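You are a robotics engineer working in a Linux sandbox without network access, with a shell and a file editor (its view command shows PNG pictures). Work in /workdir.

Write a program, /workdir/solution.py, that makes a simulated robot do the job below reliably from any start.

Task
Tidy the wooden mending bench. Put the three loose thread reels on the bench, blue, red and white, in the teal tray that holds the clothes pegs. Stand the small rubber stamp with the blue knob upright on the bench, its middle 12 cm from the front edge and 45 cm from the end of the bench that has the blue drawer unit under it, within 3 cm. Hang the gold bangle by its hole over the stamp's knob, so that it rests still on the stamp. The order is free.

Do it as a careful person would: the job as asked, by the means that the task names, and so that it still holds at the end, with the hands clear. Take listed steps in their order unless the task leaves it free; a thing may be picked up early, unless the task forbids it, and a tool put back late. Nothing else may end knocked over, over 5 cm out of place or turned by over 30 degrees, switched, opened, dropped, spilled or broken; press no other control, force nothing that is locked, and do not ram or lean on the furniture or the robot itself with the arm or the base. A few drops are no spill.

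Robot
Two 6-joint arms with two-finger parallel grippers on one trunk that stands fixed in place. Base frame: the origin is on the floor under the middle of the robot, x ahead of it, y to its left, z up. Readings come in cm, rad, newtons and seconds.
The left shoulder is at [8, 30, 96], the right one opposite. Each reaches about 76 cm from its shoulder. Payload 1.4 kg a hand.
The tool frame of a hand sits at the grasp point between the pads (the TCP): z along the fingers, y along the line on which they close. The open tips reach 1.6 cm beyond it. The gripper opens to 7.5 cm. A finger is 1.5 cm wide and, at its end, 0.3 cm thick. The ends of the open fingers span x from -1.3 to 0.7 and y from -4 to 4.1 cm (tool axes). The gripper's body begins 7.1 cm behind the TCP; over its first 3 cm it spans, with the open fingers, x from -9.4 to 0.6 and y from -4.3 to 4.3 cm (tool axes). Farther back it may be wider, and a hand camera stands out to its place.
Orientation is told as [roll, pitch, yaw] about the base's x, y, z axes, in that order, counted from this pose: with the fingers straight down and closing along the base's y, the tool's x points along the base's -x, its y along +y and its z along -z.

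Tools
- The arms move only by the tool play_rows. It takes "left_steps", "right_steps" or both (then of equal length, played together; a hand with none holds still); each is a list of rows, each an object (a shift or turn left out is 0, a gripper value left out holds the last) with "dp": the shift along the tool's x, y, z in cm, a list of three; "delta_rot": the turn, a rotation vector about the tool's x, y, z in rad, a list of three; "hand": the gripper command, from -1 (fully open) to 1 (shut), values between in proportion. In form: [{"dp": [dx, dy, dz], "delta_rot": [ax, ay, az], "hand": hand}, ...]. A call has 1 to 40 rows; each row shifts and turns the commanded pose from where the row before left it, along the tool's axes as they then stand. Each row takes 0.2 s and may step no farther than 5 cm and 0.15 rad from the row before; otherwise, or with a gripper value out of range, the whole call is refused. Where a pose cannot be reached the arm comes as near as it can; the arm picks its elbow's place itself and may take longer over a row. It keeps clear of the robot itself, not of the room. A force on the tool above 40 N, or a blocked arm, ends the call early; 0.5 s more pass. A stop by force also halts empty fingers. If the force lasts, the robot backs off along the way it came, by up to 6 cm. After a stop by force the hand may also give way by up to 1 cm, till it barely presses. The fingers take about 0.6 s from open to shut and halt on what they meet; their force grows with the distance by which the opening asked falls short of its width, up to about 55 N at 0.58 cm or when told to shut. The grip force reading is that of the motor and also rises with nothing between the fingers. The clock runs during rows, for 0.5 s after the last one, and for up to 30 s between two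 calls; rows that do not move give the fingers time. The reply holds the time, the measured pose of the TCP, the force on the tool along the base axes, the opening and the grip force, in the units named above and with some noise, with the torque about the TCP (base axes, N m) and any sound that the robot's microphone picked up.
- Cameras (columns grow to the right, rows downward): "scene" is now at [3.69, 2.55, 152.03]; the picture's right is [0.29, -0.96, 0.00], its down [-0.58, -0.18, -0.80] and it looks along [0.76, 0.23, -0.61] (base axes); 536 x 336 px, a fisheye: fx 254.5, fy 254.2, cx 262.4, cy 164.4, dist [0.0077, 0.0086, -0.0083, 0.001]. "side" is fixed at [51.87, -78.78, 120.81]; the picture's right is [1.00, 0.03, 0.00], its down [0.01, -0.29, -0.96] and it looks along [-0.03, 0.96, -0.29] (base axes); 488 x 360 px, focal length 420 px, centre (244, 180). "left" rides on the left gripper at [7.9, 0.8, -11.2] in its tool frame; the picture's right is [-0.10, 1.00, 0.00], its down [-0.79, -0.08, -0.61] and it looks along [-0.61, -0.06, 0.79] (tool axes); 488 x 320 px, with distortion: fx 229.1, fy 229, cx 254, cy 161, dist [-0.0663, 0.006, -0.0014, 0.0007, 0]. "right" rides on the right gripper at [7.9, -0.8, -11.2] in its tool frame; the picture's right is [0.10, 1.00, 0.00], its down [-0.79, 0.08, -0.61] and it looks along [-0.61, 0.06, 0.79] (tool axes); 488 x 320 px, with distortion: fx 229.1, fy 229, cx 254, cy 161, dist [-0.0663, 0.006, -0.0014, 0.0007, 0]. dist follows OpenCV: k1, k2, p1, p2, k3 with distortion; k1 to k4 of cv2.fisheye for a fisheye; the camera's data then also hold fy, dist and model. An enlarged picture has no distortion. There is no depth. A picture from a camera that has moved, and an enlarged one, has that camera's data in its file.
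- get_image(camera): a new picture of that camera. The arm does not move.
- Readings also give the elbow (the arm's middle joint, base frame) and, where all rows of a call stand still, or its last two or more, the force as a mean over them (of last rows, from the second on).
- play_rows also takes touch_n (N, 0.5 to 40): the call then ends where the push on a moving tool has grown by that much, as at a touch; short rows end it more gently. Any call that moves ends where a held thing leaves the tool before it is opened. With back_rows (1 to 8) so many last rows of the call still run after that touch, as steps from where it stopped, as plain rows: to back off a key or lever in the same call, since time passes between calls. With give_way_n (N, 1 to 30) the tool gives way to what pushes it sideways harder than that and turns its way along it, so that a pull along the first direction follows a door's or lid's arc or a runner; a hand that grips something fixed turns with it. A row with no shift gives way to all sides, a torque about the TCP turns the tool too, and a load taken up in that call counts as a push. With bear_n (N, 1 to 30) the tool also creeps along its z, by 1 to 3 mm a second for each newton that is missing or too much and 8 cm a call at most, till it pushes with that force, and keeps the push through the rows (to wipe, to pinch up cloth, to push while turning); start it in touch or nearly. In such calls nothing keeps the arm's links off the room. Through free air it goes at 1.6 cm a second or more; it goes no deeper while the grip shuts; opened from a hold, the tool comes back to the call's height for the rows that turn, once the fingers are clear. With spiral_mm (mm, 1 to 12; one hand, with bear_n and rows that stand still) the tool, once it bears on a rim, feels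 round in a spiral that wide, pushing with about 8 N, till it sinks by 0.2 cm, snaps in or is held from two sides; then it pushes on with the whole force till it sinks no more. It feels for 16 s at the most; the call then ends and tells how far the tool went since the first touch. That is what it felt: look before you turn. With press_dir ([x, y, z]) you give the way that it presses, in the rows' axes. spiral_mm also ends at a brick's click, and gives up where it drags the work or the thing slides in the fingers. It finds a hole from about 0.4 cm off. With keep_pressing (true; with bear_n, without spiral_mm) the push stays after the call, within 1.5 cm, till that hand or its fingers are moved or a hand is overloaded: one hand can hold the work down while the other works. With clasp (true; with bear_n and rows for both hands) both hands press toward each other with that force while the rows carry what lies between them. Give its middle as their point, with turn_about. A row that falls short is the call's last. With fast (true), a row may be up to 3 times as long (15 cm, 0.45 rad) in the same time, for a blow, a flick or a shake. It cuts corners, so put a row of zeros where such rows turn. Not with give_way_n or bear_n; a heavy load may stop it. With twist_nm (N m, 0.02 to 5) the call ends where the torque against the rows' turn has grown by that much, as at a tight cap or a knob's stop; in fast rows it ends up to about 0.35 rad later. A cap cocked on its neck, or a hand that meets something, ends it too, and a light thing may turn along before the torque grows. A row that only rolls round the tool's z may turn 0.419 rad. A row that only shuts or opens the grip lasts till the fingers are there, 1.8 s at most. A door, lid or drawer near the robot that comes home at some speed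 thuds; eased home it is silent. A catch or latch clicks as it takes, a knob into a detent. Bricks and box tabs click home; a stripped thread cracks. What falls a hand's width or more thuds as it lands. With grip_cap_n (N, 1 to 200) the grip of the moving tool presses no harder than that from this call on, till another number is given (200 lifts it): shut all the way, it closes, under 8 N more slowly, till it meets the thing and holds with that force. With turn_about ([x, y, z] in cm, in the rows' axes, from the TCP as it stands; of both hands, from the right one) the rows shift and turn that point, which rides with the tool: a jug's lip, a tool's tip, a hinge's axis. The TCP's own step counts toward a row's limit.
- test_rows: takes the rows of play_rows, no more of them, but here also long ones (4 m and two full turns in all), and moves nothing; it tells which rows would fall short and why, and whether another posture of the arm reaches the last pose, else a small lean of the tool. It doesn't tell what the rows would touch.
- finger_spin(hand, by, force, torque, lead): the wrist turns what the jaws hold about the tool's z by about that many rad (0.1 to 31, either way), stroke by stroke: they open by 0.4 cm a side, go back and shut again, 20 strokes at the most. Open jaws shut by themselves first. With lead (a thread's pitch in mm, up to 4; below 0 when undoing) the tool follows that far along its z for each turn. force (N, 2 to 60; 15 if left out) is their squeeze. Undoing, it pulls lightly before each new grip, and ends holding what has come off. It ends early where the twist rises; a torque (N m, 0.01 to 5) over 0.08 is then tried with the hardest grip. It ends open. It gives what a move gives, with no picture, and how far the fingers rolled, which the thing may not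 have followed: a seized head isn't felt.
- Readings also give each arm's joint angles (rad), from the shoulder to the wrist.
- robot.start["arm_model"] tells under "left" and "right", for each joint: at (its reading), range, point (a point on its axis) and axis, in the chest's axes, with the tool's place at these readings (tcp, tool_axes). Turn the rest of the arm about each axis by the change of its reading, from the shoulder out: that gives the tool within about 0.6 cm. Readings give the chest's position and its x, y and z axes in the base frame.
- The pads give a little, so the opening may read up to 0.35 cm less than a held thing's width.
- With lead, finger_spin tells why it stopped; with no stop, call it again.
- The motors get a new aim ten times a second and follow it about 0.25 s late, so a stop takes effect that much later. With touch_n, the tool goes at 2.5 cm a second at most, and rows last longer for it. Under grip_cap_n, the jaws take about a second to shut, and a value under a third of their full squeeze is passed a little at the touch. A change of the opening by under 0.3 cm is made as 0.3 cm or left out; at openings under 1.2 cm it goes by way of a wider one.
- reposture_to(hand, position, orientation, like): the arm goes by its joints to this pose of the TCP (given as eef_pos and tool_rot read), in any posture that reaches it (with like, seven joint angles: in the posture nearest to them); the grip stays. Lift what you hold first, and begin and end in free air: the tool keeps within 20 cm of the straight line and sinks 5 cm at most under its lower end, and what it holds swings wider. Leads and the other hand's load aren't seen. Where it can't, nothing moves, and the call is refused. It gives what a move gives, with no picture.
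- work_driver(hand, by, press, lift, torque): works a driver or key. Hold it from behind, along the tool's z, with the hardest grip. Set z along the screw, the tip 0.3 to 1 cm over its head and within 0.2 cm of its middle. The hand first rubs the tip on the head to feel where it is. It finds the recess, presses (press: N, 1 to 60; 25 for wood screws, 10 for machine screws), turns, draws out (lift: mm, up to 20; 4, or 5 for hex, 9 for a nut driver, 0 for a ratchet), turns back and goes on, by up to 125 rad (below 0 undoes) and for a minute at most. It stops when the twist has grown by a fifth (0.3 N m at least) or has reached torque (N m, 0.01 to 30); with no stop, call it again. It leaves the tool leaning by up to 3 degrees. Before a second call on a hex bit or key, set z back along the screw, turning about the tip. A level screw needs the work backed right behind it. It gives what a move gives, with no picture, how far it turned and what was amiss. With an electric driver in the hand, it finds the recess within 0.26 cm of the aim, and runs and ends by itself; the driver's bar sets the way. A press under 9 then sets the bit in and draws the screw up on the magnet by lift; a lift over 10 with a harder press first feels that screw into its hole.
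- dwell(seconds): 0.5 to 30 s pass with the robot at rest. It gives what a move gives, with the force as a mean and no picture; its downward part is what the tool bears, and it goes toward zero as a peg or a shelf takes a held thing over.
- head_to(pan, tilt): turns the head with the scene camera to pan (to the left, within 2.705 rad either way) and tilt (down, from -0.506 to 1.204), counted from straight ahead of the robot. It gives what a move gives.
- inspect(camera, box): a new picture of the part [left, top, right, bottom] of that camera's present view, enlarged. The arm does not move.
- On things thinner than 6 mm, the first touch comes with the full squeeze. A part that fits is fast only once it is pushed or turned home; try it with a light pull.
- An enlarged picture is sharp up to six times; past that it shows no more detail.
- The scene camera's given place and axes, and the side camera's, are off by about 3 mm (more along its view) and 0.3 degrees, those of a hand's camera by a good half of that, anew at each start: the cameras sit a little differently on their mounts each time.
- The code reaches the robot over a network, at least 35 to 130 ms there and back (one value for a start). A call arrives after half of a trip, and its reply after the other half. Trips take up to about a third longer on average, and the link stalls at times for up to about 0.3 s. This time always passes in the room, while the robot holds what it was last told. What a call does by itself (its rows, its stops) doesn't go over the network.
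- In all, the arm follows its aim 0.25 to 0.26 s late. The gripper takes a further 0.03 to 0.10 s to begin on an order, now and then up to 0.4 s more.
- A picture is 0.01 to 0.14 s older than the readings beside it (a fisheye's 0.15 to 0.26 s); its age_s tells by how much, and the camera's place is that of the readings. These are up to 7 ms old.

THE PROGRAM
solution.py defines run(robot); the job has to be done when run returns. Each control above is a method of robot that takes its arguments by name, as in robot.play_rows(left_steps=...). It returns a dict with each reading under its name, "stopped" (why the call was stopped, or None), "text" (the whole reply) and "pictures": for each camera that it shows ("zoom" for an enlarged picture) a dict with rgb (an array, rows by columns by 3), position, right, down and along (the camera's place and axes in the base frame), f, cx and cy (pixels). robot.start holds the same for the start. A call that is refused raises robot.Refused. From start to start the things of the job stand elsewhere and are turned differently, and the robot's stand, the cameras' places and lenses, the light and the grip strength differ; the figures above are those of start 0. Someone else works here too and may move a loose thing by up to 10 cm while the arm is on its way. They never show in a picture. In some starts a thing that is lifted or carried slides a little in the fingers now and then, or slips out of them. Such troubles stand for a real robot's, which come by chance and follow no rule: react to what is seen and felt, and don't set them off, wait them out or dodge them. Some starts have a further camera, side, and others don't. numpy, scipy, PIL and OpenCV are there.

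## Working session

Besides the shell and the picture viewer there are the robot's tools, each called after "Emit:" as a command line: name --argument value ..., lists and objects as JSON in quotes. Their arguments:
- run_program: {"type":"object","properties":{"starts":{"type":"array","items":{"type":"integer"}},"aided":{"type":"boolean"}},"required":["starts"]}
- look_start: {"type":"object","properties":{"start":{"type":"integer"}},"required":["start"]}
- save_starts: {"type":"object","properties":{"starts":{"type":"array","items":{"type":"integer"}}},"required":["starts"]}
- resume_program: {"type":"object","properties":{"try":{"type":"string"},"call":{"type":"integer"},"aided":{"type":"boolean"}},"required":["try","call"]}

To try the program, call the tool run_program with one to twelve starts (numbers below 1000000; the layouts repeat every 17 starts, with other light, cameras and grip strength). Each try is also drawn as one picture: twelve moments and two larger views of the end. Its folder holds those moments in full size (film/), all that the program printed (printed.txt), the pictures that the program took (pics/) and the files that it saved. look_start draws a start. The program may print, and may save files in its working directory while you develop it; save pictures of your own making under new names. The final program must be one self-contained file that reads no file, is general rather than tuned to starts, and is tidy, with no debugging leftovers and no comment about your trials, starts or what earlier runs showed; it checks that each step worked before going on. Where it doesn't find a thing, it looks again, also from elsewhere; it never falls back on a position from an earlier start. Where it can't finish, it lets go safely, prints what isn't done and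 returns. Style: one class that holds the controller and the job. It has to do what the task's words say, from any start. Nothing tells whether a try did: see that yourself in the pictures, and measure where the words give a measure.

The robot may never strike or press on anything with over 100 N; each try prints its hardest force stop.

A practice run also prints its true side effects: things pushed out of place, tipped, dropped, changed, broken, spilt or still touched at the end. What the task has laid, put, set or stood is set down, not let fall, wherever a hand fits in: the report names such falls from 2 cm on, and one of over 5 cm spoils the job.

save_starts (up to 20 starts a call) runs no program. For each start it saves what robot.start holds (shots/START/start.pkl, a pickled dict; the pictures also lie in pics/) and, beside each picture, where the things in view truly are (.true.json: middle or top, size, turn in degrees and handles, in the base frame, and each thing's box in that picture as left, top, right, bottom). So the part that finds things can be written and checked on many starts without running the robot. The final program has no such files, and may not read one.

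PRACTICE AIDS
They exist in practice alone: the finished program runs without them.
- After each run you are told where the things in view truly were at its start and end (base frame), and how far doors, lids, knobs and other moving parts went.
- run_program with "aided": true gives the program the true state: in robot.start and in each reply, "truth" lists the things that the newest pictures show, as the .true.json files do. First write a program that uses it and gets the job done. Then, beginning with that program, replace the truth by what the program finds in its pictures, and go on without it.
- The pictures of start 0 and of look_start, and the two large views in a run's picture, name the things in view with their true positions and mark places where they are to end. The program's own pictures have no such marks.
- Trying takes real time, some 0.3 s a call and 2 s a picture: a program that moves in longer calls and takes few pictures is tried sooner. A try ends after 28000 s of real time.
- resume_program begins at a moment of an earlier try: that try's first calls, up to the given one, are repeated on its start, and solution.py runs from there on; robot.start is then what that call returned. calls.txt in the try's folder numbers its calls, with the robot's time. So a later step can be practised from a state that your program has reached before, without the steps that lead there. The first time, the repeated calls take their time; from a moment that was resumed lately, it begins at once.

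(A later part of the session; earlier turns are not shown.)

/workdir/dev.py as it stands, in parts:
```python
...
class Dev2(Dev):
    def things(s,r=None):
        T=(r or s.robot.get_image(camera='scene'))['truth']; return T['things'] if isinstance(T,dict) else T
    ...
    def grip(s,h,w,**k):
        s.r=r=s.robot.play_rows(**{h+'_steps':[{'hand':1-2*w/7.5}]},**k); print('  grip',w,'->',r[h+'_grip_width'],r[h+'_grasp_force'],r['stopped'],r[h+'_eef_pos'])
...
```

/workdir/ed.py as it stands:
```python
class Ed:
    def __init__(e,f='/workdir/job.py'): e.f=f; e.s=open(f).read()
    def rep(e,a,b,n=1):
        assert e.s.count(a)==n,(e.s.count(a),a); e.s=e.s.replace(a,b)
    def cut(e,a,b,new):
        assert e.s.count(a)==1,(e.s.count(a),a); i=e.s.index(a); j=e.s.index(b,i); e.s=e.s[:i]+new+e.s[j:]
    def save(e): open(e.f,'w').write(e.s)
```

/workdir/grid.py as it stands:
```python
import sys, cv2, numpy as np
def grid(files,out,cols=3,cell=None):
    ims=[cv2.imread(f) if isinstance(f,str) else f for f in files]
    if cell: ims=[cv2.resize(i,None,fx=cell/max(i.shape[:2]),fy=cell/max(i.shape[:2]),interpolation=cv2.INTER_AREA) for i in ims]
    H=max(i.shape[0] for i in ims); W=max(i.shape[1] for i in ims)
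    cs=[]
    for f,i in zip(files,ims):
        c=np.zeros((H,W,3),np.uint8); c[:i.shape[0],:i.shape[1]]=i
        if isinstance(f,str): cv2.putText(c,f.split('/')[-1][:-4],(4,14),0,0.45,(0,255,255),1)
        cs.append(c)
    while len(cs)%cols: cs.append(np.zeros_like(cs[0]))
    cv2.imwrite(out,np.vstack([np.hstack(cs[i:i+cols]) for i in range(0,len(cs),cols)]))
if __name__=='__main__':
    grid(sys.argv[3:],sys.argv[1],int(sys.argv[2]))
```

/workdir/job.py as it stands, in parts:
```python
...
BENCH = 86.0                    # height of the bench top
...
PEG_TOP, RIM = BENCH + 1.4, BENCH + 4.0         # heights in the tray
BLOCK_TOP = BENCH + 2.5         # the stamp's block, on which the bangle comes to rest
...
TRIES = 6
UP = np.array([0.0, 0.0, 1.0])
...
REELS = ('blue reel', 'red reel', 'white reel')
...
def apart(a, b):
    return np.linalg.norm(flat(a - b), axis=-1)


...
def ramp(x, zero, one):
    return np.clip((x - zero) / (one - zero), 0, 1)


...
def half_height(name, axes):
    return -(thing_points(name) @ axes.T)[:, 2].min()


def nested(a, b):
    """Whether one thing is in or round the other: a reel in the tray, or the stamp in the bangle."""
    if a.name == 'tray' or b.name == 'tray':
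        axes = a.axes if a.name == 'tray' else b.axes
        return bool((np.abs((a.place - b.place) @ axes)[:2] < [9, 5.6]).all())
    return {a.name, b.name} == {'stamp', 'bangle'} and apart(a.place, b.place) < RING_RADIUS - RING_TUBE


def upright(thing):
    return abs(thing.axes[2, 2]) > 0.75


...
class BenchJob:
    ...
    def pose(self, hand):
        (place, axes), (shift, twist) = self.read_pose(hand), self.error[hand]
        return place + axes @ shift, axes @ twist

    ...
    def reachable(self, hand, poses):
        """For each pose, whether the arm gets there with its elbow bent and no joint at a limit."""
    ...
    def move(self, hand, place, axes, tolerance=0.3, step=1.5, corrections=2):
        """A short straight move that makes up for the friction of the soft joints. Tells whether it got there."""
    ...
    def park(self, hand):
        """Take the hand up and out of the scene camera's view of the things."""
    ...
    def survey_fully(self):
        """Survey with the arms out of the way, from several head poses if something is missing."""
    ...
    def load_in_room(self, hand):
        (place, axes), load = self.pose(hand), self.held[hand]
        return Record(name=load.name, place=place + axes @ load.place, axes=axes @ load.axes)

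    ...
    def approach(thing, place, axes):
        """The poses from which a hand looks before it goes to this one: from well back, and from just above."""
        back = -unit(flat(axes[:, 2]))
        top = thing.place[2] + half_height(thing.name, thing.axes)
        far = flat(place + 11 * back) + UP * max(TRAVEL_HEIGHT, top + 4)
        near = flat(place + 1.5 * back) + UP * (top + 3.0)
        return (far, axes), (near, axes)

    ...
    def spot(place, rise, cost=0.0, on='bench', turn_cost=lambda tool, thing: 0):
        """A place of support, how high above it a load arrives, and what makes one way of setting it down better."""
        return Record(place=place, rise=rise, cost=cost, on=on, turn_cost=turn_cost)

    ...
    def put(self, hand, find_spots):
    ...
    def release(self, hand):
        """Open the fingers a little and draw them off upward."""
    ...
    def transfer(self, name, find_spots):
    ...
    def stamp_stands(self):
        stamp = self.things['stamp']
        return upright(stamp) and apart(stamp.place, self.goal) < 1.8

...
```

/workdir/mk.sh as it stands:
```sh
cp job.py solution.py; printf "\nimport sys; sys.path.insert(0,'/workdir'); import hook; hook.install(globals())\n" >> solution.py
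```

```bash
cd /workdir && cp job.py job_v2.py && cat > e1.py <<'EOF'
from ed import Ed
e=Ed()
e.rep("        self.dbg = level.score, tipped.score\n","")
e.rep("TRIES = 6\n","TRIES = 6                       # for each thing\nROUNDS = 60                     # steps and fresh looks in all\n")
e.rep("""        costs = 8 * (1 - self.pegs.margins) - 0.15 * (places - tray.place) @ self.inward
""","""        costs = -14 * self.pegs.margins - 0.1 * (places - tray.place) @ self.inward
""")
e.rep("ramp(np.min([*gaps.values()], 0), 0.8, 0).mean()","ramp(np.min([*gaps.values()], 0, initial=1), 0.8, 0).mean()")
e.rep("""            fine = self.reachable(hand, [(o.place + rise * UP, o.axes) for o in options for rise in (0, o.spot.rise + 1)])
""","""            poses = [(o.place + rise * UP, o.axes) for o in options for rise in (0, o.spot.rise + 1)]
            fine = self.reachable(hand, poses)
""")
e.rep("""            fine = self.reachable(hand, [pose for grip in grips for pose in (
                (grip.place, grip.axes), (grip.place + 4.5 * UP, grip.axes), *self.approach(thing, grip.place, grip.axes))])
""","""            fine = self.reachable(hand, [pose for grip in grips for pose in (
                (grip.place, grip.axes), (grip.place + 4.5 * UP, grip.axes),
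                *self.approach(thing, grip.place, grip.axes))])
""")
e.cut("    def recover(self):","    # ------------------------------------------------------------------ the job",'''    def let_go(self, hand):
        """Lower a load straight down to what is under it, and open the hand."""
        load, (place, axes) = self.load_in_room(hand), self.pose(hand)
        in_tray = 'tray' in self.things and nested(self.things['tray'], load)
        spare = load.place[2] - half_height(load.name, load.axes) - (PEG_TOP if in_tray else BENCH)
        with suppress(Setback):
            self.move(hand, place - spare * UP, axes, step=0.5, corrections=0)
        if hand in self.held:
            self.release(hand)

    def recover(self):
        """Set down whatever is still in a hand, on bare wood if that can be done."""
        for hand in list(self.held):
            try:
                self.put(hand, self.bare_spots)
            except (Setback, self.robot.Refused) as setback:
                print(f'Setback: {setback}.')
                if hand in self.held:
                    self.let_go(hand)

''')
e.rep("from types import SimpleNamespace as Record\n","from contextlib import suppress\nfrom types import SimpleNamespace as Record\n")
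e.rep("""            except Setback as setback:
                print(setback)
                continue
""","""            except Setback as setback:
                print(f'Setback: {setback}.')
                continue
""")
e.cut("    def stamp_stands(self):","def run(robot):",'''    def stamp_stands(self):
        stamp = self.things.get('stamp')
        return stamp is not None and stamp.axes[2, 2] > 0.9 and apart(stamp.place, self.goal) < 1.8

    def bangle_hangs(self):
        bangle, stamp = self.things.get('bangle'), self.things.get('stamp')
        return bool(bangle and stamp and upright(stamp) and nested(bangle, stamp) and bangle.place[2] > BLOCK_TOP)

    def next_step(self):
        """The most pressing step that can still be tried, as (thing, its spots), or None."""
        known = self.things.keys()
        reels = [name for name in REELS if name in known and self.pegs and not self.in_tray(name)]
        steps = [(name, self.tray_spots) for name in sorted(reels, key=lambda name: self.things[name].place[0])]
        if 'stamp' in known and not self.stamp_stands():
            bangle = self.things.get('bangle')
            if bangle and (apart(bangle.place, self.goal) < 8 or nested(bangle, self.things['stamp'])):
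                steps.append(('bangle', self.bare_spots))
            else:
                steps.append(('stamp', self.stamp_spots))
        elif {'stamp', 'bangle'} <= known and not self.bangle_hangs():
            steps.append(('bangle', self.knob_spots))
        return next((step for step in steps if self.tries[step[0]] < TRIES), None)

    def report(self, seen):
        done = {name: (self.in_tray(name), 'in the tray') for name in REELS}
        done['stamp'] = self.stamp_stands(), 'standing in its place'
        done['bangle'] = self.bangle_hangs(), 'resting on the stamp'
        for name, (is_done, state) in done.items():
            if not is_done:
                print(f'Not done: the {name} is not {state}.' if name in self.things else
                      f'Not done: the {name} was not found.')
            else:
                print(f'The {name} is {state}.' if name in seen else
                      f'The {name} was left {state}, but the last look did not show it.')

    def run(self):
        seen, unsure = None, True       # seen: what a full survey has found, while nothing has been moved since
        for _ in range(ROUNDS):
            try:
                if unsure:
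                    self.recover()
                    seen, unsure = self.survey_fully(), False
                step = self.next_step()
                if step:
                    seen = None
                    self.tries[step[0]] += 1
                    self.transfer(*step)
                elif seen is None:
                    unsure = True
                else:
                    break
            except (Setback, self.robot.Refused) as setback:
                print(f'Setback: {setback}.')
                unsure = True
        for hand in list(self.held):
            with suppress(Setback, self.robot.Refused):
                self.let_go(hand)
                self.park(hand)
        self.report(seen or ())


''')
e.save()
EOF
python3 e1.py && awk 'length>120{print FILENAME": "FNR}' job.py; python3 -m pyflakes job.py 2>/dev/null; cat hook.py; cat t8.py; cat t3.py
```

```text
# development only: logs calls, pictures and fits
import numpy as np, pickle, time, traceback, cv2, sys
def install(G):
    J=G['BenchJob']; log=open('log.txt','w'); fits=[]; state={'n':0,'fits':[],'view':None}
    np.set_printoptions(precision=2,suppress=True,linewidth=220)
    def say(*a): print(*a,file=log,flush=True)
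    def wrap(name,after):
        if not hasattr(J,name): return
        f=getattr(J,name)
        def g(self,*a,**k):
            try: r=f(self,*a,**k)
            except G['Setback'] as e: say('  !!#%d'%state['n'],name,e); raise
            after(self,r,*a,**k); return r
        setattr(J,name,g)
    def played(s,r,hand,aims,step,**k):
        p,R=s.read_pose(hand); R_=s.reading
        extra=[x for x in R_['text'].split('\n') if not x.startswith(('left_','right_','left joints','right joints','che','head','clock','stops so far'))]
        say('    play#%d'%state['n'],hand[0],'true',s.pose(hand)[0],'lag',s.aim[hand][0]-p,'F',R_[hand+'_force'],'w',R_[hand+'_grip_width'],extra or '')
    wrap('play',played)
    wrap('move',lambda s,r,hand,place,*a,**k:say('     miss',s.pose(hand)[0]-place,'' if r else 'NOT THERE'))
    wrap('set_opening',lambda s,r,hand,w,*a,**k:say('   open#%d'%state['n'],hand[0],round(w,2),'->',s.opening(hand),s.reading[hand+'_grasp_force'],s.pose(hand)[0],s.reading['stopped'] or ''))
    deg=lambda R:np.degrees(G['turn_of'](R))
    def draw(v,t,txt,size=220,grow=1.45):
        u=G['project'](v,G['outline'](v,t.name,t.place,t.axes)[0]); k=size/max(np.ptp(u,axis=0)*grow); o=(u.min(0)+u.max(0))/2-size/2/k
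        raw=(v.raw[:,:,::-1]*(.7+.3*v.free[...,None])).astype(np.uint8)
        im=cv2.warpAffine(raw,np.array([[k,0,-k*(o[0]-.5)-.5],[0,k,-k*(o[1]-.5)-.5]]),(size,size),flags=cv2.INTER_CUBIC)
        for q in (u-o)*k: cv2.circle(im,tuple(np.floor(q).astype(int)),1,(0,255,0),-1)
        cv2.putText(im,f'{v.n} {txt}',(2,12),0,.42,(0,255,255),1); fits.append((v.n,im))
    def spy_fit(name):
        f=G[name]
        def g(view,*a,**k):
            t=f(view,*a,**k)
            if sys._getframe(1).f_code.co_name in('sight','check_load','hung_bangle'): state['fits'].append(t); state['view']=view
            return t
        G[name]=g
    spy_fit('best_fit'); spy_fit('refine')
    def take():
        f=state['fits']; state['fits']=[]; return f,' '.join('%.2f'%t.score for t in f)
    def sighted(s,r,hand,thing,*a,**k):
        f,txt=take(); t=f[-1]; draw(state['view'],t,'see '+txt)
        say('   see#%d'%state['n'],t.name,txt,'' if r else 'FAILED','off',t.place-thing.place,'error',hand[0],s.error[hand][0],deg(s.error[hand][1]))
    wrap('sight',sighted)
    def loaded(s,r,hand,*a,**k):
        f,txt=take(); t=s.load_in_room(hand); draw(state['view'],t,'load '+txt); say('   load#%d'%state['n'],txt,s.held[hand].place,'up',t.axes[:,2])
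    wrap('check_load',loaded)
    def hung(s,t):
        f,txt=take(); draw(state['view'],t,'hung '+txt); say('   hung#%d'%state['n'],txt,t.place,t.axes[:,2])
    wrap('hung_bangle',hung)
    mp=G['match_pegs']
    def match_pegs(v,points,colours):
        shift,alike=mp(v,points,colours); im=(v.raw[:,:,::-1]*(.6+.4*v.free[...,None])).astype(np.uint8).copy()
        for q,c in zip(G['project'](v,points+shift),colours):
            if c.max()>.5: cv2.circle(im,tuple(np.clip(q,-999,999).astype(int)),3,(255,255,255),-1)
        im=cv2.resize(im,None,fx=220/max(im.shape),fy=220/max(im.shape),interpolation=cv2.INTER_AREA); cv2.putText(im,f'{v.n} pegs {alike:.2f}',(2,12),0,.42,(0,255,255),1); fits.append((v.n,im))
        say('   pegs#%d %.2f'%(v.n,alike),shift); return shift,alike
    G['match_pegs']=match_pegs
    wrap('survey',lambda s,r,*a,**k:say('  survey#%d'%state['n'],' '.join(f"{n[:4]}{t.place}{t.score:.2f}{'' if G['upright'](t) else 'L'}" if n in r else f'{n[:4]}?' for n,t in s.things.items())))
    wrap('measure_bench',lambda s,r:say('goal',s.goal,s.inward))
    wrap('plan',lambda s,g,t,sp:say('PLAN#%d'%state['n'],t.name,t.place,g and (g.hand,round(float(g.total),1),'z',g.axes[:,2],g.place)))
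    wrap('drop_pose',lambda s,d,*a:say('   drop',d.spot.place,d.place,d.axes[:,2],round(float(d.cost),1)))
    for n in('travel','pick','put'): wrap(n,lambda *a,**k:None)
    vo=G['view_of']
    def view_of(p):
        v=vo(p); v.raw=p['rgb']; v.n=state['n']; return v
    G['view_of']=view_of
    class Spy:
        def __init__(s,r): s._r=r; s.calls=[]
        def __getattr__(s,n):
            f=getattr(s._r,n)
            if not callable(f) or n=='Refused': return f
            def g(**k):
                r=f(**k); state['n']+=1; s.calls.append((n,k,r)); return r
            return g
    def run(robot):
        spy=Spy(robot); t0=time.time()
        try: J(spy).run()
        except Exception: say(traceback.format_exc()); print(traceback.format_exc()[-600:])
        say('real %.0fs calls %d'%(time.time()-t0,state['n'])); pickle.dump(fits,open('fits.pkl','wb')); pickle.dump((robot.start,spy.calls),open('calls.pkl','wb'))
    G['run']=run
import pickle,glob,sys,time
from job import *
from grid import grid
np.set_printoptions(precision=2,suppress=True,linewidth=200)
class Fake:
    def __init__(s,start): s.start=start; s.next=None
    def inspect(s,**k): return {'pictures':{'zoom':s.next}}
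def nums(l): return np.array(l.split('[')[1].split(']')[0].split(),float)
out=[]
for run in sorted(glob.glob('runs/01[01]_*')):
    st,c=pickle.load(open(f'{run}/calls.pkl','rb')); r=Fake(st); J=BenchJob(r); L=open(run+'/log.txt').read().split('\n')
    J.goal=nums([l for l in L if l.startswith('goal')][0]); J.inward=np.array([1.,0,0])
    n=int([l for l in L if l.startswith('   hung#')][-1].split('#')[1].split()[0])
    J.head=view_of([x for x in c if x[0]=='get_image'][-1][2]['pictures']['scene']); J.reading=[x for x in c if x[0]=='dwell'][-1][2]
    r.next=c[n-1][2]['pictures']['zoom']; J.things['stamp']=Record(name='stamp',place=nums([l for l in L if l.startswith('  survey')][-1].split('stam')[1]),axes=np.eye(3)); t0=time.time(); b=J.hung_bangle(); print(run,np.array(J.dbg),b.place,'%.1f'%(time.time()-t0),end=' ')
    Z=[x[2]['pictures']['zoom'] for x in c[:10] if x[0]=='inspect']; J.reading=c[3][2]; r.next=Z[1]; J.things={}; J.scene=J.scene_view(J.bench_points([-2,34],[-48,36])); J.things['tray']=tray=J.search(J.scene,'tray',False); r.next=Z[-1]; J.map_pegs()
    P=flat(J.pegs.spots@tray.axes.T); m=J.pegs.margins.copy(); S=[]
    for _ in range(6): k=m.argmax(); S.append('%.1f,%.1f:%.2f'%(*P[k][:2],m[k])); m[apart(P,P[k])<3]=-9
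    print(' '.join(S))
    v=view_of(Z[-1]); im=Z[-1]['rgb'][:,:,::-1].copy()
    for u,mm in zip(project(v,P+flat(tray.place)+PEG_TOP*UP),J.pegs.margins):
        if mm>J.pegs.margins.max()-.15: cv2.circle(im,tuple(u.astype(int)),1,(255,255,255),-1)
    for u in project(v,outline(v,'tray',tray.place,tray.axes)[0]): cv2.circle(im,tuple(u.astype(int)),1,(0,0,255),-1)
    out.append(im[120:420,30:510])
grid(out[:6],'v/a.png',3)
import pickle,time,sys
from job import *
import job
from t1 import grid
np.set_printoptions(precision=2,suppress=True,linewidth=200)
class Fake:
    def __init__(s,k,L): s.start=pickle.load(open(f'shots/{k}/start.pkl','rb')); s.next=None
    def inspect(s,**k): return {'pictures':{'zoom':s.next}}
out=[]
for k in (1,2,4,5,6,9):
    L=pickle.load(open(f'runs/008_start{k}/log.pkl','rb')); r=Fake(k,L); J=BenchJob(r); J.reading=L[0]['read']; T=L[0]['truth']
    J.head=view_of(L[0]['pic']); r.next=L[2]['pic']; t0=time.time(); J.measure_bench()
    tr=np.array([t for t in T if 'tray' in t['name']][0]['top']); print(k,'goal err',J.goal-tr-[0,27,-.4],J.inward,'%.1fs'%(time.time()-t0))
    r.next=L[1]['pic']; t0=time.time(); f=J.survey(); print('  survey %.1fs'%(time.time()-t0))
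    C=np.array([t.get('centre') or t.get('top') for t in T if any(n in t['name'] for n in('reel','stamp','bangle','tray'))])
    print('  ',[(n[:5],round(float(t.score),2),(t.place-C[apart(C,t.place).argmin()])[:2].round(2).tolist()) for n,t in J.things.items()], np.degrees(heading(J.things['stamp'].axes[:,0])).round(),[t['yaw'] for t in T if 'stamp' in t['name']],np.degrees(heading(J.things['tray'].axes[:,0])).round(1))
    r.next=L[6]['pic']; J.map_pegs(); print('   spots',[(s.place-J.things['tray'].place)[:2].round(1).tolist()+[round(float(s.cost),1)] for s in J.tray_spots('x')],J.pegs.margins.max().round(2))
    v=view_of(L[6]['pic']); im=L[6]['pic']['rgb'][:,:,::-1].copy(); tray=J.things['tray']
    for u in project(v,outline(v,'tray',tray.place,tray.axes)[0]): cv2.circle(im,tuple(u.astype(int)),1,(0,0,255),-1)
    for u,m in zip(project(v,flat(J.pegs.spots@tray.axes.T+tray.place)+PEG_TOP*UP),J.pegs.margins):
        if m>.55: cv2.circle(im,tuple(u.astype(int)),1,(255,255,255) if m>.75 else (0,0,0),-1)
    out.append(im[110:430])
    for n,fs in [(n,J.tray_spots) for n in REELS]+[('stamp',J.stamp_spots)]:
        t0=time.time(); g=J.plan(J.things[n],fs(n))
        print('   plan',n,g and (g.hand,round(g.total,1),'pitch',np.arccos(-g.axes[2,2]).round(2),'swing',(heading(-g.axes[:,0])-J.bearing(g.hand,g.place)).round(1)),'%.1fs'%(time.time()-t0))
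grid(out,'v/a.png',3)
```

```bash
cd /workdir && diff <(cat job_v2.py) job.py | head -150; python3 -c "import job; print('imports ok')"; awk 'length>120{print FILENAME": "FNR}' job.py; ls runs | tail -15
```

```text
5a6
> from contextlib import suppress
20c21,22
< TRIES = 6
---
> TRIES = 6                       # for each thing
> ROUNDS = 60                     # steps and fresh looks in all
636d637
<         self.dbg = level.score, tipped.score
680c681
<                 print(setback)
---
>                 print(f'Setback: {setback}.')
873c874,875
<             fine = self.reachable(hand, [(o.place + rise * UP, o.axes) for o in options for rise in (0, o.spot.rise + 1)])
---
>             poses = [(o.place + rise * UP, o.axes) for o in options for rise in (0, o.spot.rise + 1)]
>             fine = self.reachable(hand, poses)
885c887,888
<                 (grip.place, grip.axes), (grip.place + 4.5 * UP, grip.axes), *self.approach(thing, grip.place, grip.axes))])
---
>                 (grip.place, grip.axes), (grip.place + 4.5 * UP, grip.axes),
>                 *self.approach(thing, grip.place, grip.axes))])
893c896
<                     grip.cost += weight * ramp(np.min([*gaps.values()], 0), 0.8, 0).mean()
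---
>                     grip.cost += weight * ramp(np.min([*gaps.values()], 0, initial=1), 0.8, 0).mean()
926c929
<         costs = 8 * (1 - self.pegs.margins) - 0.15 * (places - tray.place) @ self.inward
---
>         costs = -14 * self.pegs.margins - 0.1 * (places - tray.place) @ self.inward
1067a1071,1080
>     def let_go(self, hand):
>         """Lower a load straight down to what is under it, and open the hand."""
>         load, (place, axes) = self.load_in_room(hand), self.pose(hand)
>         in_tray = 'tray' in self.things and nested(self.things['tray'], load)
>         spare = load.place[2] - half_height(load.name, load.axes) - (PEG_TOP if in_tray else BENCH)
>         with suppress(Setback):
>             self.move(hand, place - spare * UP, axes, step=0.5, corrections=0)
>         if hand in self.held:
>             self.release(hand)
> 
1069c1082
<         """Set down whatever is still in a hand, and look at the bench afresh."""
---
>         """Set down whatever is still in a hand, on bare wood if that can be done."""
1073,1074c1086,1087
<             except Setback as setback:
<                 print(setback)
---
>             except (Setback, self.robot.Refused) as setback:
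>                 print(f'Setback: {setback}.')
1076,1080c1089
<                     load, (place, axes) = self.load_in_room(hand), self.pose(hand)
<                     spare = load.place[2] - half_height(load.name, load.axes) - BENCH
<                     self.move(hand, place - spare * UP, axes, step=0.5, corrections=0)
<                     self.release(hand)
<         self.survey_fully()
---
>                     self.let_go(hand)
1088,1089c1097,1098
<         stamp = self.things['stamp']
<         return upright(stamp) and apart(stamp.place, self.goal) < 1.8
---
>         stamp = self.things.get('stamp')
>         return stamp is not None and stamp.axes[2, 2] > 0.9 and apart(stamp.place, self.goal) < 1.8
1092,1093c1101,1102
<         bangle, stamp = self.things['bangle'], self.things['stamp']
<         return upright(stamp) and apart(bangle.place, stamp.place) < 1.5 and bangle.place[2] > BLOCK_TOP
---
>         bangle, stamp = self.things.get('bangle'), self.things.get('stamp')
>         return bool(bangle and stamp and upright(stamp) and nested(bangle, stamp) and bangle.place[2] > BLOCK_TOP)
1095,1096c1104,1105
<     def open_steps(self):
<         """What is left to do, as (thing, its spots), the most pressing first."""
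---
>     def next_step(self):
>         """The most pressing step that can still be tried, as (thing, its spots), or None."""
1098c1107
<         reels = [name for name in REELS if {name, 'tray'} <= known and not self.in_tray(name)]
---
>         reels = [name for name in REELS if name in known and self.pegs and not self.in_tray(name)]
1101c1110,1111
<             if 'bangle' in known and apart(self.things['bangle'].place, self.goal) < 8:
---
>             bangle = self.things.get('bangle')
>             if bangle and (apart(bangle.place, self.goal) < 8 or nested(bangle, self.things['stamp'])):
1107c1117,1129
<         return steps
---
>         return next((step for step in steps if self.tries[step[0]] < TRIES), None)
> 
>     def report(self, seen):
>         done = {name: (self.in_tray(name), 'in the tray') for name in REELS}
>         done['stamp'] = self.stamp_stands(), 'standing in its place'
>         done['bangle'] = self.bangle_hangs(), 'resting on the stamp'
>         for name, (is_done, state) in done.items():
>             if not is_done:
>                 print(f'Not done: the {name} is not {state}.' if name in self.things else
>                       f'Not done: the {name} was not found.')
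>             else:
>                 print(f'The {name} is {state}.' if name in seen else
>                       f'The {name} was left {state}, but the last look did not show it.')
1110,1116c1132,1133
<         self.survey_fully()
<         checked = False
<         while True:
<             steps = [step for step in self.open_steps() if self.tries[step[0]] < TRIES]
<             if not steps and checked:
<                 break
<             checked = not steps
---
>         seen, unsure = None, True       # seen: what a full survey has found, while nothing has been moved since
>         for _ in range(ROUNDS):
1118,1120c1135,1144
<                 if steps:
<                     self.tries[steps[0][0]] += 1
<                     self.transfer(*steps[0])
---
>                 if unsure:
>                     self.recover()
>                     seen, unsure = self.survey_fully(), False
>                 step = self.next_step()
>                 if step:
>                     seen = None
>                     self.tries[step[0]] += 1
>                     self.transfer(*step)
>                 elif seen is None:
>                     unsure = True
1122,1126c1146,1154
<                     self.survey_fully()
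<             except Setback as setback:
<                 print('setback:', setback)
<                 self.recover()
<         print('left:', [step[0] for step in self.open_steps()])
---
>                     break
>             except (Setback, self.robot.Refused) as setback:
>                 print(f'Setback: {setback}.')
>                 unsure = True
>         for hand in list(self.held):
>             with suppress(Setback, self.robot.Refused):
>                 self.let_go(hand)
>                 self.park(hand)
>         self.report(seen or ())
imports ok
008_start9
009_start0
009_start6
010_start10
010_start6
010_start7
010_start8
011_start12
011_start13
011_start14
011_start15
011_start18
011_start19
011_start20
011_start21
```

```bash
cd /workdir && sh mk.sh && python3 -c "
for s in (22,23,24,25,26,27,29,30,31,32,34,35): print(s,s%17,end=' | ')"
```

```text
22 5 | 23 6 | 24 7 | 25 8 | 26 9 | 27 10 | 29 12 | 30 13 | 31 14 | 32 15 | 34 0 | 35 1 | 
```

Emit:
run_program --starts '[22,23,24,25,26,27,29,30,31,32,34,35]'

```text
start 22: the program ran to its end; ended at 198 s after 148 calls; force stops 0; side effects: none; picture: runs/012_start22/film.png
truly, at the start (base frame, cm): thread reel middle [39.3, -16.8, 88.0], turned -90.0 degrees; teal peg tray top [50.0, -22.0, 86.4], turned -90.0 degrees; thread reel middle [46.9, 13.4, 88.0], turned 160.0 degrees; thread reel middle [47.6, -0.3, 88.0], turned -173.0 degrees; self-inking stamp middle [57.3, 1.6, 89.8], turned -131.0 degrees; mending bench top [58.0, -28.0, 86.0], turned -180.0 degrees; bangle middle [61.2, 13.0, 86.5], turned -121.0 degrees; denim pocket middle [51.7, 31.7, 86.1], its own corners [[59.1, 39.0, 86.1], [45.4, 39.4, 86.1], [44.6, 24.7, 86.1], [58.4, 24.3, 86.1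]], 100% lying open; peg jaw middle [46.1, -26.8, 86.9], turned to -0.0 degrees (shut 0.0, open 20.0); clothes peg middle [47.1, -26.5, 86.9], turned -90.0 degrees; peg jaw middle [49.6, -26.8, 86.9], turned to -0.0 degrees (shut 0.0, open 20.0); peg jaw middle [46.1, -17.8, 86.9], turned to -0.0 degrees (shut 0.0, open 20.0); soap end middle [49.0, -38.0, 86.5], turned -150.0 degrees; clothes peg middle [50.6, -26.5, 86.9], turned -90.0 degrees; clothes peg middle [47.1, -17.5, 86.9], turned -90.0 degrees; peg tray middle [50.0, -22.0, 88.0], turned -90.0 degrees
truly, at the end (base frame, cm): thread reel middle [50.0, -24.4, 89.4], turned -106.0 degrees; teal peg tray top [50.0, -22.0, 86.4], turned -90.0 degrees; thread reel middle [49.6, -15.9, 89.4], turned 178.0 degrees; thread reel middle [46.0, -26.6, 89.4], turned 157.0 degrees; self-inking stamp middle [49.7, 5.0, 89.8], turned -132.0 degrees; mending bench top [58.0, -28.0, 86.0], turned -180.0 degrees; bangle middle [49.6, 5.2, 88.9], turned -157.0 degrees; soap end middle [49.0, -44.0, 86.5], turned -90.0 degrees; soap end middle [49.0, -38.0, 86.5], turned -150.0 degrees; peg jaw middle [46.1, -26.8, 86.9], turned to -0.0 degrees (shut 0.0, open 20.0); clothes peg middle [47.1, -26.5, 86.9], turned -90.0 degrees; peg jaw middle [49.6, -26.8, 86.9], turned to -0.0 degrees (shut 0.0, open 20.0); denim pocket middle [51.7, 31.7, 86.1], its own corners [[59.1, 39.0, 86.1], [45.4, 39.4, 86.1], [44.6, 24.7, 86.1], [58.4, 24.3, 86.1]], 100% lying open; soap end middle [55.0, -44.0, 86.5], turned -120.0 degrees; clothes peg middle [50.6, -26.5, 86.9], turned -90.0 degrees; soap end middle [55.0, -38.0, 86.5], turned -180.0 degrees
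truly, parts that move: peg jaw turns from 0 (shut) to 20 (open) degrees: -0 at the start, -0 to -0 on the way, -0 at the end; peg jaw turns from 0 (shut) to 20 (open) degrees: -0 at the start, -0 to -0 on the way, -0 at the end; peg jaw turns from 0 (shut) to 20 (open) degrees: -0 at the start, -0 to -0 on the way, -0 at the end; peg jaw turns from 0 (shut) to 20 (open) degrees: -0 at the start, -0 to -0 on the way, -0 at the end; peg jaw turns from 0 (shut) to 20 (open) degrees: -0 at the start, -0 to -0 on the way, -0 at the end; peg jaw turns from 0 (shut) to 20 (open) degrees: -0 at the start, -0 to -0 on the way, -0 at the end; presser foot slides from 0 (shut) to 27 (open) mm: 0 at the start, 0 to 0 on the way, 0 at the end; sewing machine crank turns from 0 (shut) to 360 (open) degrees: -0 at the start, -0 to -0 on the way, -0 at the end
The blue reel is in the tray.
The red reel is in the tray.
The white reel is in the tray.
The stamp is standing in its place.
The bangle is resting on the stamp.

start 23: the program ran to its end; ended at 214 s after 155 calls; force stops 0; side effects: none; picture: runs/012_start23/film.png
truly, at the start (base frame, cm): thread reel middle [46.4, -1.4, 88.0], turned 73.0 degrees; teal peg tray top [50.0, -17.0, 86.4], turned -90.0 degrees; thread reel middle [39.4, 13.8, 88.0], turned -87.0 degrees; thread reel middle [58.1, -3.8, 88.0], turned -100.0 degrees; self-inking stamp middle [58.7, 12.0, 89.8], turned 179.0 degrees; mending bench top [58.0, -23.0, 86.0], turned -180.0 degrees; bangle middle [50.6, 21.5, 86.5], turned 120.0 degrees; denim pocket middle [51.7, 36.7, 86.1], its own corners [[59.1, 44.0, 86.1], [45.4, 44.4, 86.1], [44.6, 29.7, 86.1], [58.4, 29.3, 86.1]], 100% lying open; peg jaw middle [46.1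, -21.8, 86.9], turned to -0.0 degrees (shut 0.0, open 20.0); clothes peg middle [47.1, -21.5, 86.9], turned -90.0 degrees; soap end middle [49.0, -33.0, 86.5], turned -150.0 degrees; peg jaw middle [49.6, -21.8, 86.9], turned to -0.0 degrees (shut 0.0, open 20.0); clothes peg middle [50.6, -21.5, 86.9], turned -90.0 degrees; peg jaw middle [46.1, -12.8, 86.9], turned to -0.0 degrees (shut 0.0, open 20.0); peg tray middle [50.0, -17.0, 88.0], turned -90.0 degrees; clothes peg middle [47.1, -12.5, 86.9], turned -90.0 degrees
truly, at the end (base frame, cm): thread reel middle [53.3, -13.4, 89.4], turned 60.0 degrees; teal peg tray top [50.0, -17.0, 86.4], turned -90.0 degrees; thread reel middle [48.1, -19.3, 88.4], turned -102.0 degrees; thread reel middle [46.2, -13.1, 89.4], turned -118.0 degrees; self-inking stamp middle [50.0, 9.2, 89.8], turned -141.0 degrees; mending bench top [58.0, -23.0, 86.0], turned -180.0 degrees; bangle middle [49.9, 9.5, 88.9], turned 96.0 degrees; soap end middle [49.0, -39.0, 86.5], turned -90.0 degrees; soap end middle [49.0, -33.0, 86.5], turned -150.0 degrees; denim pocket middle [51.7, 36.7, 86.1], its own corners [[59.1, 44.0, 86.1], [45.4, 44.4, 86.1], [44.6, 29.7, 86.1], [58.4, 29.3, 86.1]], 100% lying open; peg jaw middle [46.0, -21.9, 86.9], turned to -0.0 degrees (shut 0.0, open 20.0); clothes peg middle [47.0, -21.5, 86.9], turned -88.0 degrees; soap end middle [55.0, -39.0, 86.5], turned -120.0 degrees; soap end middle [55.0, -33.0, 86.5], turned -180.0 degrees; peg jaw middle [50.0, -21.8, 86.9], turned to -0.0 degrees (shut 0.0, open 20.0); clothes peg middle [51.0, -21.5, 86.9], turned -94.0 degrees
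truly, parts that move: peg jaw turns from 0 (shut) to 20 (open) degrees: -0 at the start, -0 to -0 on the way, -0 at the end; peg jaw turns from 0 (shut) to 20 (open) degrees: -0 at the start, -0 to -0 on the way, -0 at the end; peg jaw turns from 0 (shut) to 20 (open) degrees: -0 at the start, -0 to -0 on the way, -0 at the end; peg jaw turns from 0 (shut) to 20 (open) degrees: -0 at the start, -0 to -0 on the way, -0 at the end; peg jaw turns from 0 (shut) to 20 (open) degrees: -0 at the start, -0 to -0 on the way, -0 at the end; peg jaw turns from 0 (shut) to 20 (open) degrees: -0 at the start, -0 to -0 on the way, -0 at the end; peg jaw turns from 0 (shut) to 20 (open) degrees: -0 at the start, -0 to -0 on the way, -0 at the end; peg jaw turns from 0 (shut) to 20 (open) degrees: -0 at the start, -0 to -0 on the way, -0 at the end
The blue reel is in the tray.
The red reel is in the tray.
The white reel is in the tray.
The stamp is standing in its place.
The bangle is resting on the stamp.

start 24: the program ran to its end; ended at 223 s after 168 calls; force stops 0; side effects: none; picture: runs/012_start24/film.png
truly, at the start (base frame, cm): thread reel middle [40.8, -6.4, 88.0], turned 148.0 degrees; teal peg tray top [50.0, -22.0, 86.4], turned -90.0 degrees; thread reel middle [52.8, 3.9, 88.0], turned -169.0 degrees; thread reel middle [53.1, -3.9, 88.0], turned 169.0 degrees; self-inking stamp middle [60.0, -4.0, 89.8], turned -4.0 degrees; mending bench top [58.0, -28.0, 86.0], turned -180.0 degrees; bangle middle [44.2, 15.3, 86.5], turned -121.0 degrees; denim pocket middle [51.7, 31.7, 86.1], its own corners [[59.1, 39.0, 86.1], [45.4, 39.4, 86.1], [44.6, 24.7, 86.1], [58.4, 24.3, 86.1]], 100% lying open; peg jaw middle [46.1, -26.8,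 86.9], turned to -0.0 degrees (shut 0.0, open 20.0); clothes peg middle [47.1, -26.5, 86.9], turned -90.0 degrees; peg jaw middle [49.6, -26.8, 86.9], turned to -0.0 degrees (shut 0.0, open 20.0); peg jaw middle [46.1, -17.8, 86.9], turned to -0.0 degrees (shut 0.0, open 20.0); soap end middle [49.0, -38.0, 86.5], turned -150.0 degrees; clothes peg middle [50.6, -26.5, 86.9], turned -90.0 degrees; clothes peg middle [47.1, -17.5, 86.9], turned -90.0 degrees; peg tray middle [50.0, -22.0, 88.0], turned -90.0 degrees
truly, at the end (base frame, cm): thread reel middle [49.6, -24.5, 89.4], turned 121.0 degrees; teal peg tray top [50.0, -22.0, 86.4], turned -90.0 degrees; thread reel middle [53.0, -15.7, 89.4], turned 168.0 degrees; thread reel middle [45.4, -16.2, 89.4], turned 157.0 degrees; self-inking stamp middle [49.6, 4.8, 89.8], turned 43.0 degrees; mending bench top [58.0, -28.0, 86.0], turned -180.0 degrees; bangle middle [49.3, 4.8, 88.9], turned -138.0 degrees; soap end middle [49.0, -44.0, 86.5], turned -90.0 degrees; soap end middle [49.0, -38.0, 86.5], turned -150.0 degrees; peg jaw middle [46.1, -26.8, 86.9], turned to -0.0 degrees (shut 0.0, open 20.0); clothes peg middle [47.1, -26.5, 86.9], turned -90.0 degrees; soap end middle [55.0, -44.0, 86.5], turned -120.0 degrees; peg jaw middle [49.6, -26.8, 86.9], turned to -0.0 degrees (shut 0.0, open 20.0); soap end middle [55.0, -38.0, 86.5], turned -180.0 degrees; clothes peg middle [50.6, -26.5, 86.9], turned -90.0 degrees; denim pocket middle [51.7, 31.7, 86.1], its own corners [[59.1, 39.0, 86.1], [45.4, 39.4, 86.1], [44.6, 24.7, 86.1], [58.4, 24.3, 86.1]], 100% lying open
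truly, parts that move: peg jaw turns from 0 (shut) to 20 (open) degrees: -0 at the start, -0 to -0 on the way, -0 at the end; peg jaw turns from 0 (shut) to 20 (open) degrees: -0 at the start, -0 to -0 on the way, -0 at the end; peg jaw turns from 0 (shut) to 20 (open) degrees: -0 at the start, -0 to -0 on the way, -0 at the end; peg jaw turns from 0 (shut) to 20 (open) degrees: -0 at the start, -0 to -0 on the way, -0 at the end; peg jaw turns from 0 (shut) to 20 (open) degrees: -0 at the start, -0 to -0 on the way, -0 at the end; peg jaw turns from 0 (shut) to 20 (open) degrees: -0 at the start, -0 to -0 on the way, -0 at the end
The blue reel was left in the tray, but the last look did not show it.
The red reel is in the tray.
The white reel is in the tray.
The stamp is standing in its place.
The bangle is resting on the stamp.

start 25: the program ran to its end; ended at 383 s after 270 calls; force stops 0; side effects: none; picture: runs/012_start25/film.png
truly, at the start (base frame, cm): thread reel middle [42.5, -8.3, 88.0], turned 103.0 degrees; teal peg tray top [45.0, -22.0, 86.4], turned -90.0 degrees; thread reel middle [36.5, -6.2, 88.0], turned -43.0 degrees; thread reel middle [56.4, -4.2, 88.0], turned -46.0 degrees; self-inking stamp middle [56.9, 4.6, 89.8], turned -168.0 degrees; mending bench top [53.0, -28.0, 86.0], turned -180.0 degrees; bangle middle [43.2, 18.0, 86.5], turned 90.0 degrees; denim pocket middle [46.7, 31.7, 86.1], its own corners [[54.1, 39.0, 86.1], [40.4, 39.4, 86.1], [39.6, 24.7, 86.1], [53.4, 24.3, 86.1]], 100% lying open; peg jaw middle [41.1, -26.8, 86.9], turned to -0.0 degrees (shut 0.0, open 20.0); clothes peg middle [42.1, -26.5, 86.9], turned -90.0 degrees; peg jaw middle [44.6, -26.8, 86.9], turned to -0.0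 degrees (shut 0.0, open 20.0); clothes peg middle [45.6, -26.5, 86.9], turned -90.0 degrees; soap end middle [44.0, -38.0, 86.5], turned -150.0 degrees; peg jaw middle [41.1, -17.8, 86.9], turned to -0.0 degrees (shut 0.0, open 20.0); peg tray middle [45.0, -22.0, 88.0], turned -90.0 degrees; clothes peg middle [42.1, -17.5, 86.9], turned -90.0 degrees
truly, at the end (base frame, cm): thread reel middle [43.4, -17.0, 89.4], turned 167.0 degrees; teal peg tray top [45.0, -22.0, 86.4], turned -90.0 degrees; thread reel middle [48.8, -24.2, 89.4], turned -73.0 degrees; thread reel middle [41.4, -24.7, 89.4], turned -64.0 degrees; self-inking stamp middle [45.8, 5.9, 89.8], turned -148.0 degrees; mending bench top [53.0, -28.0, 86.0], turned -180.0 degrees; bangle middle [45.5, 5.6, 88.9], turned 25.0 degrees; soap end middle [44.0, -44.0, 86.5], turned -90.0 degrees; soap end middle [44.0, -38.0, 86.5], turned -150.0 degrees; soap end middle [50.0, -44.0, 86.5], turned -120.0 degrees; peg jaw middle [41.1, -26.8, 86.9], turned to -0.0 degrees (shut 0.0, open 20.0); clothes peg middle [42.1, -26.5, 86.9], turned -90.0 degrees; soap end middle [50.0, -38.0, 86.5], turned -180.0 degrees; peg jaw middle [44.6, -26.8, 86.9], turned to -0.0 degrees (shut 0.0, open 20.0); clothes peg middle [45.6, -26.5, 86.9], turned -90.0 degrees; denim pocket middle [46.7, 31.7, 86.1], its own corners [[54.1, 39.0, 86.1], [40.4, 39.4, 86.1], [39.6, 24.7, 86.1], [53.4, 24.3, 86.1]], 100% lying open
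truly, parts that move: peg jaw turns from 0 (shut) to 20 (open) degrees: -0 at the start, -0 to -0 on the way, -0 at the end; peg jaw turns from 0 (shut) to 20 (open) degrees: -0 at the start, -0 to -0 on the way, -0 at the end; peg jaw turns from 0 (shut) to 20 (open) degrees: -0 at the start, -0 to -0 on the way, -0 at the end; peg jaw turns from 0 (shut) to 20 (open) degrees: -0 at the start, -0 to -0 on the way, -0 at the end; peg jaw turns from 0 (shut) to 20 (open) degrees: -0 at the start, -0 to -0 on the way, -0 at the end; peg jaw turns from 0 (shut) to 20 (open) degrees: -0 at the start, -0 to -0 on the way, -0 at the end; peg jaw turns from 0 (shut) to 20 (open) degrees: -0 at the start, -0 to -0 on the way, -0 at the end; peg jaw turns from 0 (shut) to 20 (open) degrees: -0 at the start, -0 to -0 on the way, -0 at the end
Setback: the white reel is not where it was.
Setback: the stamp is not where it was.
Setback: no way to set the bangle down.
Setback: the white reel is not where it was.
Setback: the white reel is not where it was.
Setback: the white reel is not where it was.
Setback: the hand is blocked on its way to the white reel.
The blue reel is in the tray.
The red reel is in the tray.
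Not done: the white reel is not in the tray.
The stamp is standing in its place.
The bangle is resting on the stamp.

start 26: the program ran to its end; ended at 205 s after 154 calls; force stops 0; side effects: none; picture: runs/012_start26/film.png
truly, at the start (base frame, cm): thread reel middle [50.8, -3.1, 88.0], turned 23.0 degrees; teal peg tray top [50.0, -22.0, 86.4], turned -90.0 degrees; thread reel middle [41.5, 0.1, 88.0], turned -61.0 degrees; thread reel middle [59.2, -10.5, 88.0], turned 4.0 degrees; self-inking stamp middle [60.3, 11.5, 89.8], turned -59.0 degrees; mending bench top [58.0, -28.0, 86.0], turned -180.0 degrees; bangle middle [49.2, 15.8, 86.5], turned 152.0 degrees; denim pocket middle [51.7, 31.7, 86.1], its own corners [[59.1, 39.0, 86.1], [45.4, 39.4, 86.1], [44.6, 24.7, 86.1], [58.4, 24.3, 86.1]], 100% lying open; peg jaw middle [46.1, -26.8, 86.9], turned to -0.0 degrees (shut 0.0, open 20.0); clothes peg middle [47.1, -26.5, 86.9], turned -90.0 degrees; peg jaw middle [49.6, -26.8, 86.9], turned to -0.0 degrees (shut 0.0, open 20.0); peg jaw middle [46.1, -17.8, 86.9], turned to -0.0 degrees (shut 0.0, open 20.0); soap end middle [49.0, -38.0, 86.5], turned -150.0 degrees; clothes peg middle [50.6, -26.5, 86.9], turned -90.0 degrees; clothes peg middle [47.1, -17.5, 86.9], turned -90.0 degrees; peg tray middle [50.0, -22.0, 88.0], turned -90.0 degrees
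truly, at the end (base frame, cm): thread reel middle [46.5, -27.3, 89.4], turned -5.0 degrees; teal peg tray top [50.0, -22.0, 86.4], turned -90.0 degrees; thread reel middle [49.9, -24.7, 89.4], turned -96.0 degrees; thread reel middle [53.4, -16.2, 89.4], turned -2.0 degrees; self-inking stamp middle [49.2, 4.9, 89.8], turned -93.0 degrees; mending bench top [58.0, -28.0, 86.0], turned -180.0 degrees; bangle middle [49.1, 4.5, 88.9], turned 159.0 degrees; soap end middle [49.0, -44.0, 86.5], turned -90.0 degrees; soap end middle [49.0, -38.0, 86.5], turned -150.0 degrees; peg jaw middle [46.1, -26.8, 86.9], turned to -0.0 degrees (shut 0.0, open 20.0); clothes peg middle [47.1, -26.5, 86.9], turned -90.0 degrees; denim pocket middle [51.7, 31.7, 86.1], its own corners [[59.1, 39.0, 86.1], [45.4, 39.4, 86.1], [44.6, 24.7, 86.1], [58.4, 24.3, 86.1]], 100% lying open; peg jaw middle [49.6, -26.8, 86.9], turned to -0.0 degrees (shut 0.0, open 20.0); soap end middle [55.0, -44.0, 86.5], turned -120.0 degrees; clothes peg middle [50.6, -26.5, 86.9], turned -90.0 degrees; soap end middle [55.0, -38.0, 86.5], turned -180.0 degrees
truly, parts that move: peg jaw turns from 0 (shut) to 20 (open) degrees: -0 at the start, -0 to -0 on the way, -0 at the end; peg jaw turns from 0 (shut) to 20 (open) degrees: -0 at the start, -0 to -0 on the way, -0 at the end; peg jaw turns from 0 (shut) to 20 (open) degrees: -0 at the start, -0 to -0 on the way, -0 at the end; peg jaw turns from 0 (shut) to 20 (open) degrees: -0 at the start, -0 to -0 on the way, -0 at the end; peg jaw turns from 0 (shut) to 20 (open) degrees: -0 at the start, -0 to -0 on the way, -0 at the end; peg jaw turns from 0 (shut) to 20 (open) degrees: -0 at the start, -0 to -0 on the way, -0 at the end; sewing machine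 crank turns from 0 (shut) to 360 (open) degrees: -0 at the start, -0 to -0 on the way, -0 at the end; presser foot slides from 0 (shut) to 27 (open) mm: 0 at the start, 0 to 0 on the way, 0 at the end
The blue reel is in the tray.
The red reel is in the tray.
The white reel is in the tray.
The stamp is standing in its place.
The bangle is resting on the stamp.

start 27: the program ran to its end; ended at 210 s after 153 calls; force stops 0; side effects: none; picture: runs/012_start27/film.png
truly, at the start (base frame, cm): thread reel middle [49.1, 1.0, 88.0], turned 171.0 degrees; teal peg tray top [45.0, -22.0, 86.4], turned -90.0 degrees; thread reel middle [44.4, 4.7, 88.0], turned 153.0 degrees; thread reel middle [61.1, -1.5, 88.0], turned 62.0 degrees; self-inking stamp middle [55.8, 8.5, 89.8], turned -77.0 degrees; mending bench top [53.0, -28.0, 86.0], turned -180.0 degrees; bangle middle [46.2, 15.9, 86.5], turned 84.0 degrees; denim pocket middle [46.7, 31.7, 86.1], its own corners [[54.1, 39.0, 86.1], [40.4, 39.4, 86.1], [39.6, 24.7, 86.1], [53.4, 24.3, 86.1]], 100% lying open; peg jaw middle [41.1, -26.8, 86.9], turned to -0.0 degrees (shut 0.0, open 20.0); clothes peg middle [42.1, -26.5, 86.9], turned -90.0 degrees; peg jaw middle [44.6, -26.8, 86.9], turned to -0.0 degrees (shut 0.0, open 20.0); clothes peg middle [45.6, -26.5, 86.9], turned -90.0 degrees; soap end middle [44.0, -38.0, 86.5], turned -150.0 degrees; peg jaw middle [41.1, -17.8, 86.9], turned to -0.0 degrees (shut 0.0, open 20.0); peg tray middle [45.0, -22.0, 88.0], turned -90.0 degrees; clothes peg middle [42.1, -17.5, 86.9], turned -90.0 degrees
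truly, at the end (base frame, cm): thread reel middle [40.4, -16.4, 89.4], turned 156.0 degrees; teal peg tray top [45.0, -22.0, 86.4], turned -90.0 degrees; thread reel middle [41.8, -25.0, 89.4], turned 119.0 degrees; thread reel middle [48.2, -24.4, 89.4], turned 40.0 degrees; self-inking stamp middle [45.0, 5.1, 89.8], turned -99.0 degrees; mending bench top [53.0, -28.0, 86.0], turned -180.0 degrees; bangle middle [45.0, 4.8, 88.9], turned 74.0 degrees; soap end middle [44.0, -44.0, 86.5], turned -90.0 degrees; soap end middle [44.0, -38.0, 86.5], turned -150.0 degrees; peg jaw middle [41.1, -26.8, 86.9], turned to -0.0 degrees (shut 0.0, open 20.0); clothes peg middle [42.1, -26.5, 86.9], turned -90.0 degrees; soap end middle [50.0, -44.0, 86.5], turned -120.0 degrees; peg jaw middle [44.6, -26.8, 86.9], turned to -0.0 degrees (shut 0.0, open 20.0); soap end middle [50.0, -38.0, 86.5], turned -180.0 degrees; denim pocket middle [46.7, 31.7, 86.1], its own corners [[54.1, 39.0, 86.1], [40.4, 39.4, 86.1], [39.6, 24.7, 86.1], [53.4, 24.3, 86.1]], 100% lying open; clothes peg middle [45.6, -26.5, 86.9], turned -90.0 degrees
truly, parts that move: peg jaw turns from 0 (shut) to 20 (open) degrees: -0 at the start, -0 to -0 on the way, -0 at the end; peg jaw turns from 0 (shut) to 20 (open) degrees: -0 at the start, -0 to -0 on the way, -0 at the end; peg jaw turns from 0 (shut) to 20 (open) degrees: -0 at the start, -0 to -0 on the way, -0 at the end; peg jaw turns from 0 (shut) to 20 (open) degrees: -0 at the start, -0 to -0 on the way, -0 at the end; peg jaw turns from 0 (shut) to 20 (open) degrees: -0 at the start, -0 to -0 on the way, -0 at the end; peg jaw turns from 0 (shut) to 20 (open) degrees: -0 at the start, -0 to -0 on the way, -0 at the end; sewing machine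 crank turns from 0 (shut) to 360 (open) degrees: -0 at the start, -0 to -0 on the way, -0 at the end; peg jaw turns from 0 (shut) to 20 (open) degrees: -0 at the start, -0 to -0 on the way, -0 at the end
The blue reel is in the tray.
The red reel is in the tray.
The white reel is in the tray.
The stamp is standing in its place.
The bangle is resting on the stamp.

start 29: the program ran to its end; ended at 213 s after 147 calls; force stops 0; side effects: none; picture: runs/012_start29/film.png
truly, at the start (base frame, cm): thread reel middle [46.1, 0.0, 88.0], turned 160.0 degrees; teal peg tray top [50.0, -27.0, 86.4], turned -90.0 degrees; thread reel middle [45.9, 9.0, 88.0], turned -93.0 degrees; thread reel middle [47.6, -7.7, 88.0], turned -122.0 degrees; self-inking stamp middle [58.8, -0.8, 89.8], turned 175.0 degrees; mending bench top [58.0, -33.0, 86.0], turned -180.0 degrees; bangle middle [60.6, 11.4, 86.5], turned -14.0 degrees; denim pocket middle [51.7, 26.7, 86.1], its own corners [[59.1, 34.0, 86.1], [45.4, 34.4, 86.1], [44.6, 19.7, 86.1], [58.4, 19.3, 86.1]], 100% lying open; peg jaw middle [46.1, -31.8, 86.9], turned to -0.0 degrees (shut 0.0, open 20.0); clothes peg middle [47.1, -31.5, 86.9], turned -90.0 degrees; peg jaw middle [46.1, -22.8, 86.9], turned to -0.0 degrees (shut 0.0, open 20.0); clothes peg middle [47.1, -22.5, 86.9], turned -90.0 degrees; peg jaw middle [49.6, -31.8, 86.9], turned to -0.0 degrees (shut 0.0, open 20.0); peg tray middle [50.0, -27.0, 88.0], turned -90.0 degrees; clothes peg middle [50.6, -31.5, 86.9], turned -90.0 degrees; peg jaw middle [49.6, -22.8, 86.9], turned to -0.0 degrees (shut 0.0, open 20.0)
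truly, at the end (base frame, cm): thread reel middle [53.4, -21.0, 89.4], turned 133.0 degrees; teal peg tray top [50.0, -27.0, 86.4], turned -90.0 degrees; thread reel middle [53.7, -29.3, 89.4], turned -137.0 degrees; thread reel middle [46.2, -29.2, 89.4], turned -152.0 degrees; self-inking stamp middle [50.1, -0.4, 89.8], turned -146.0 degrees; mending bench top [58.0, -33.0, 86.0], turned -180.0 degrees; bangle middle [49.8, -1.0, 88.9], turned -41.0 degrees; soap end middle [49.0, -43.0, 86.5], turned -150.0 degrees; soap end middle [49.0, -49.0, 86.5], turned -90.0 degrees; peg jaw middle [46.1, -31.8, 86.9], turned to -0.0 degrees (shut 0.0, open 20.0); clothes peg middle [47.1, -31.5, 86.9], turned -90.0 degrees; peg jaw middle [49.6, -31.8, 86.9], turned to -0.0 degrees (shut 0.0, open 20.0); clothes peg middle [50.6, -31.5, 86.9], turned -90.0 degrees; soap end middle [55.0, -43.0, 86.5], turned -180.0 degrees; soap end middle [55.0, -49.0, 86.5], turned -120.0 degrees; peg tray middle [50.0, -27.0, 88.0], turned -90.0 degrees
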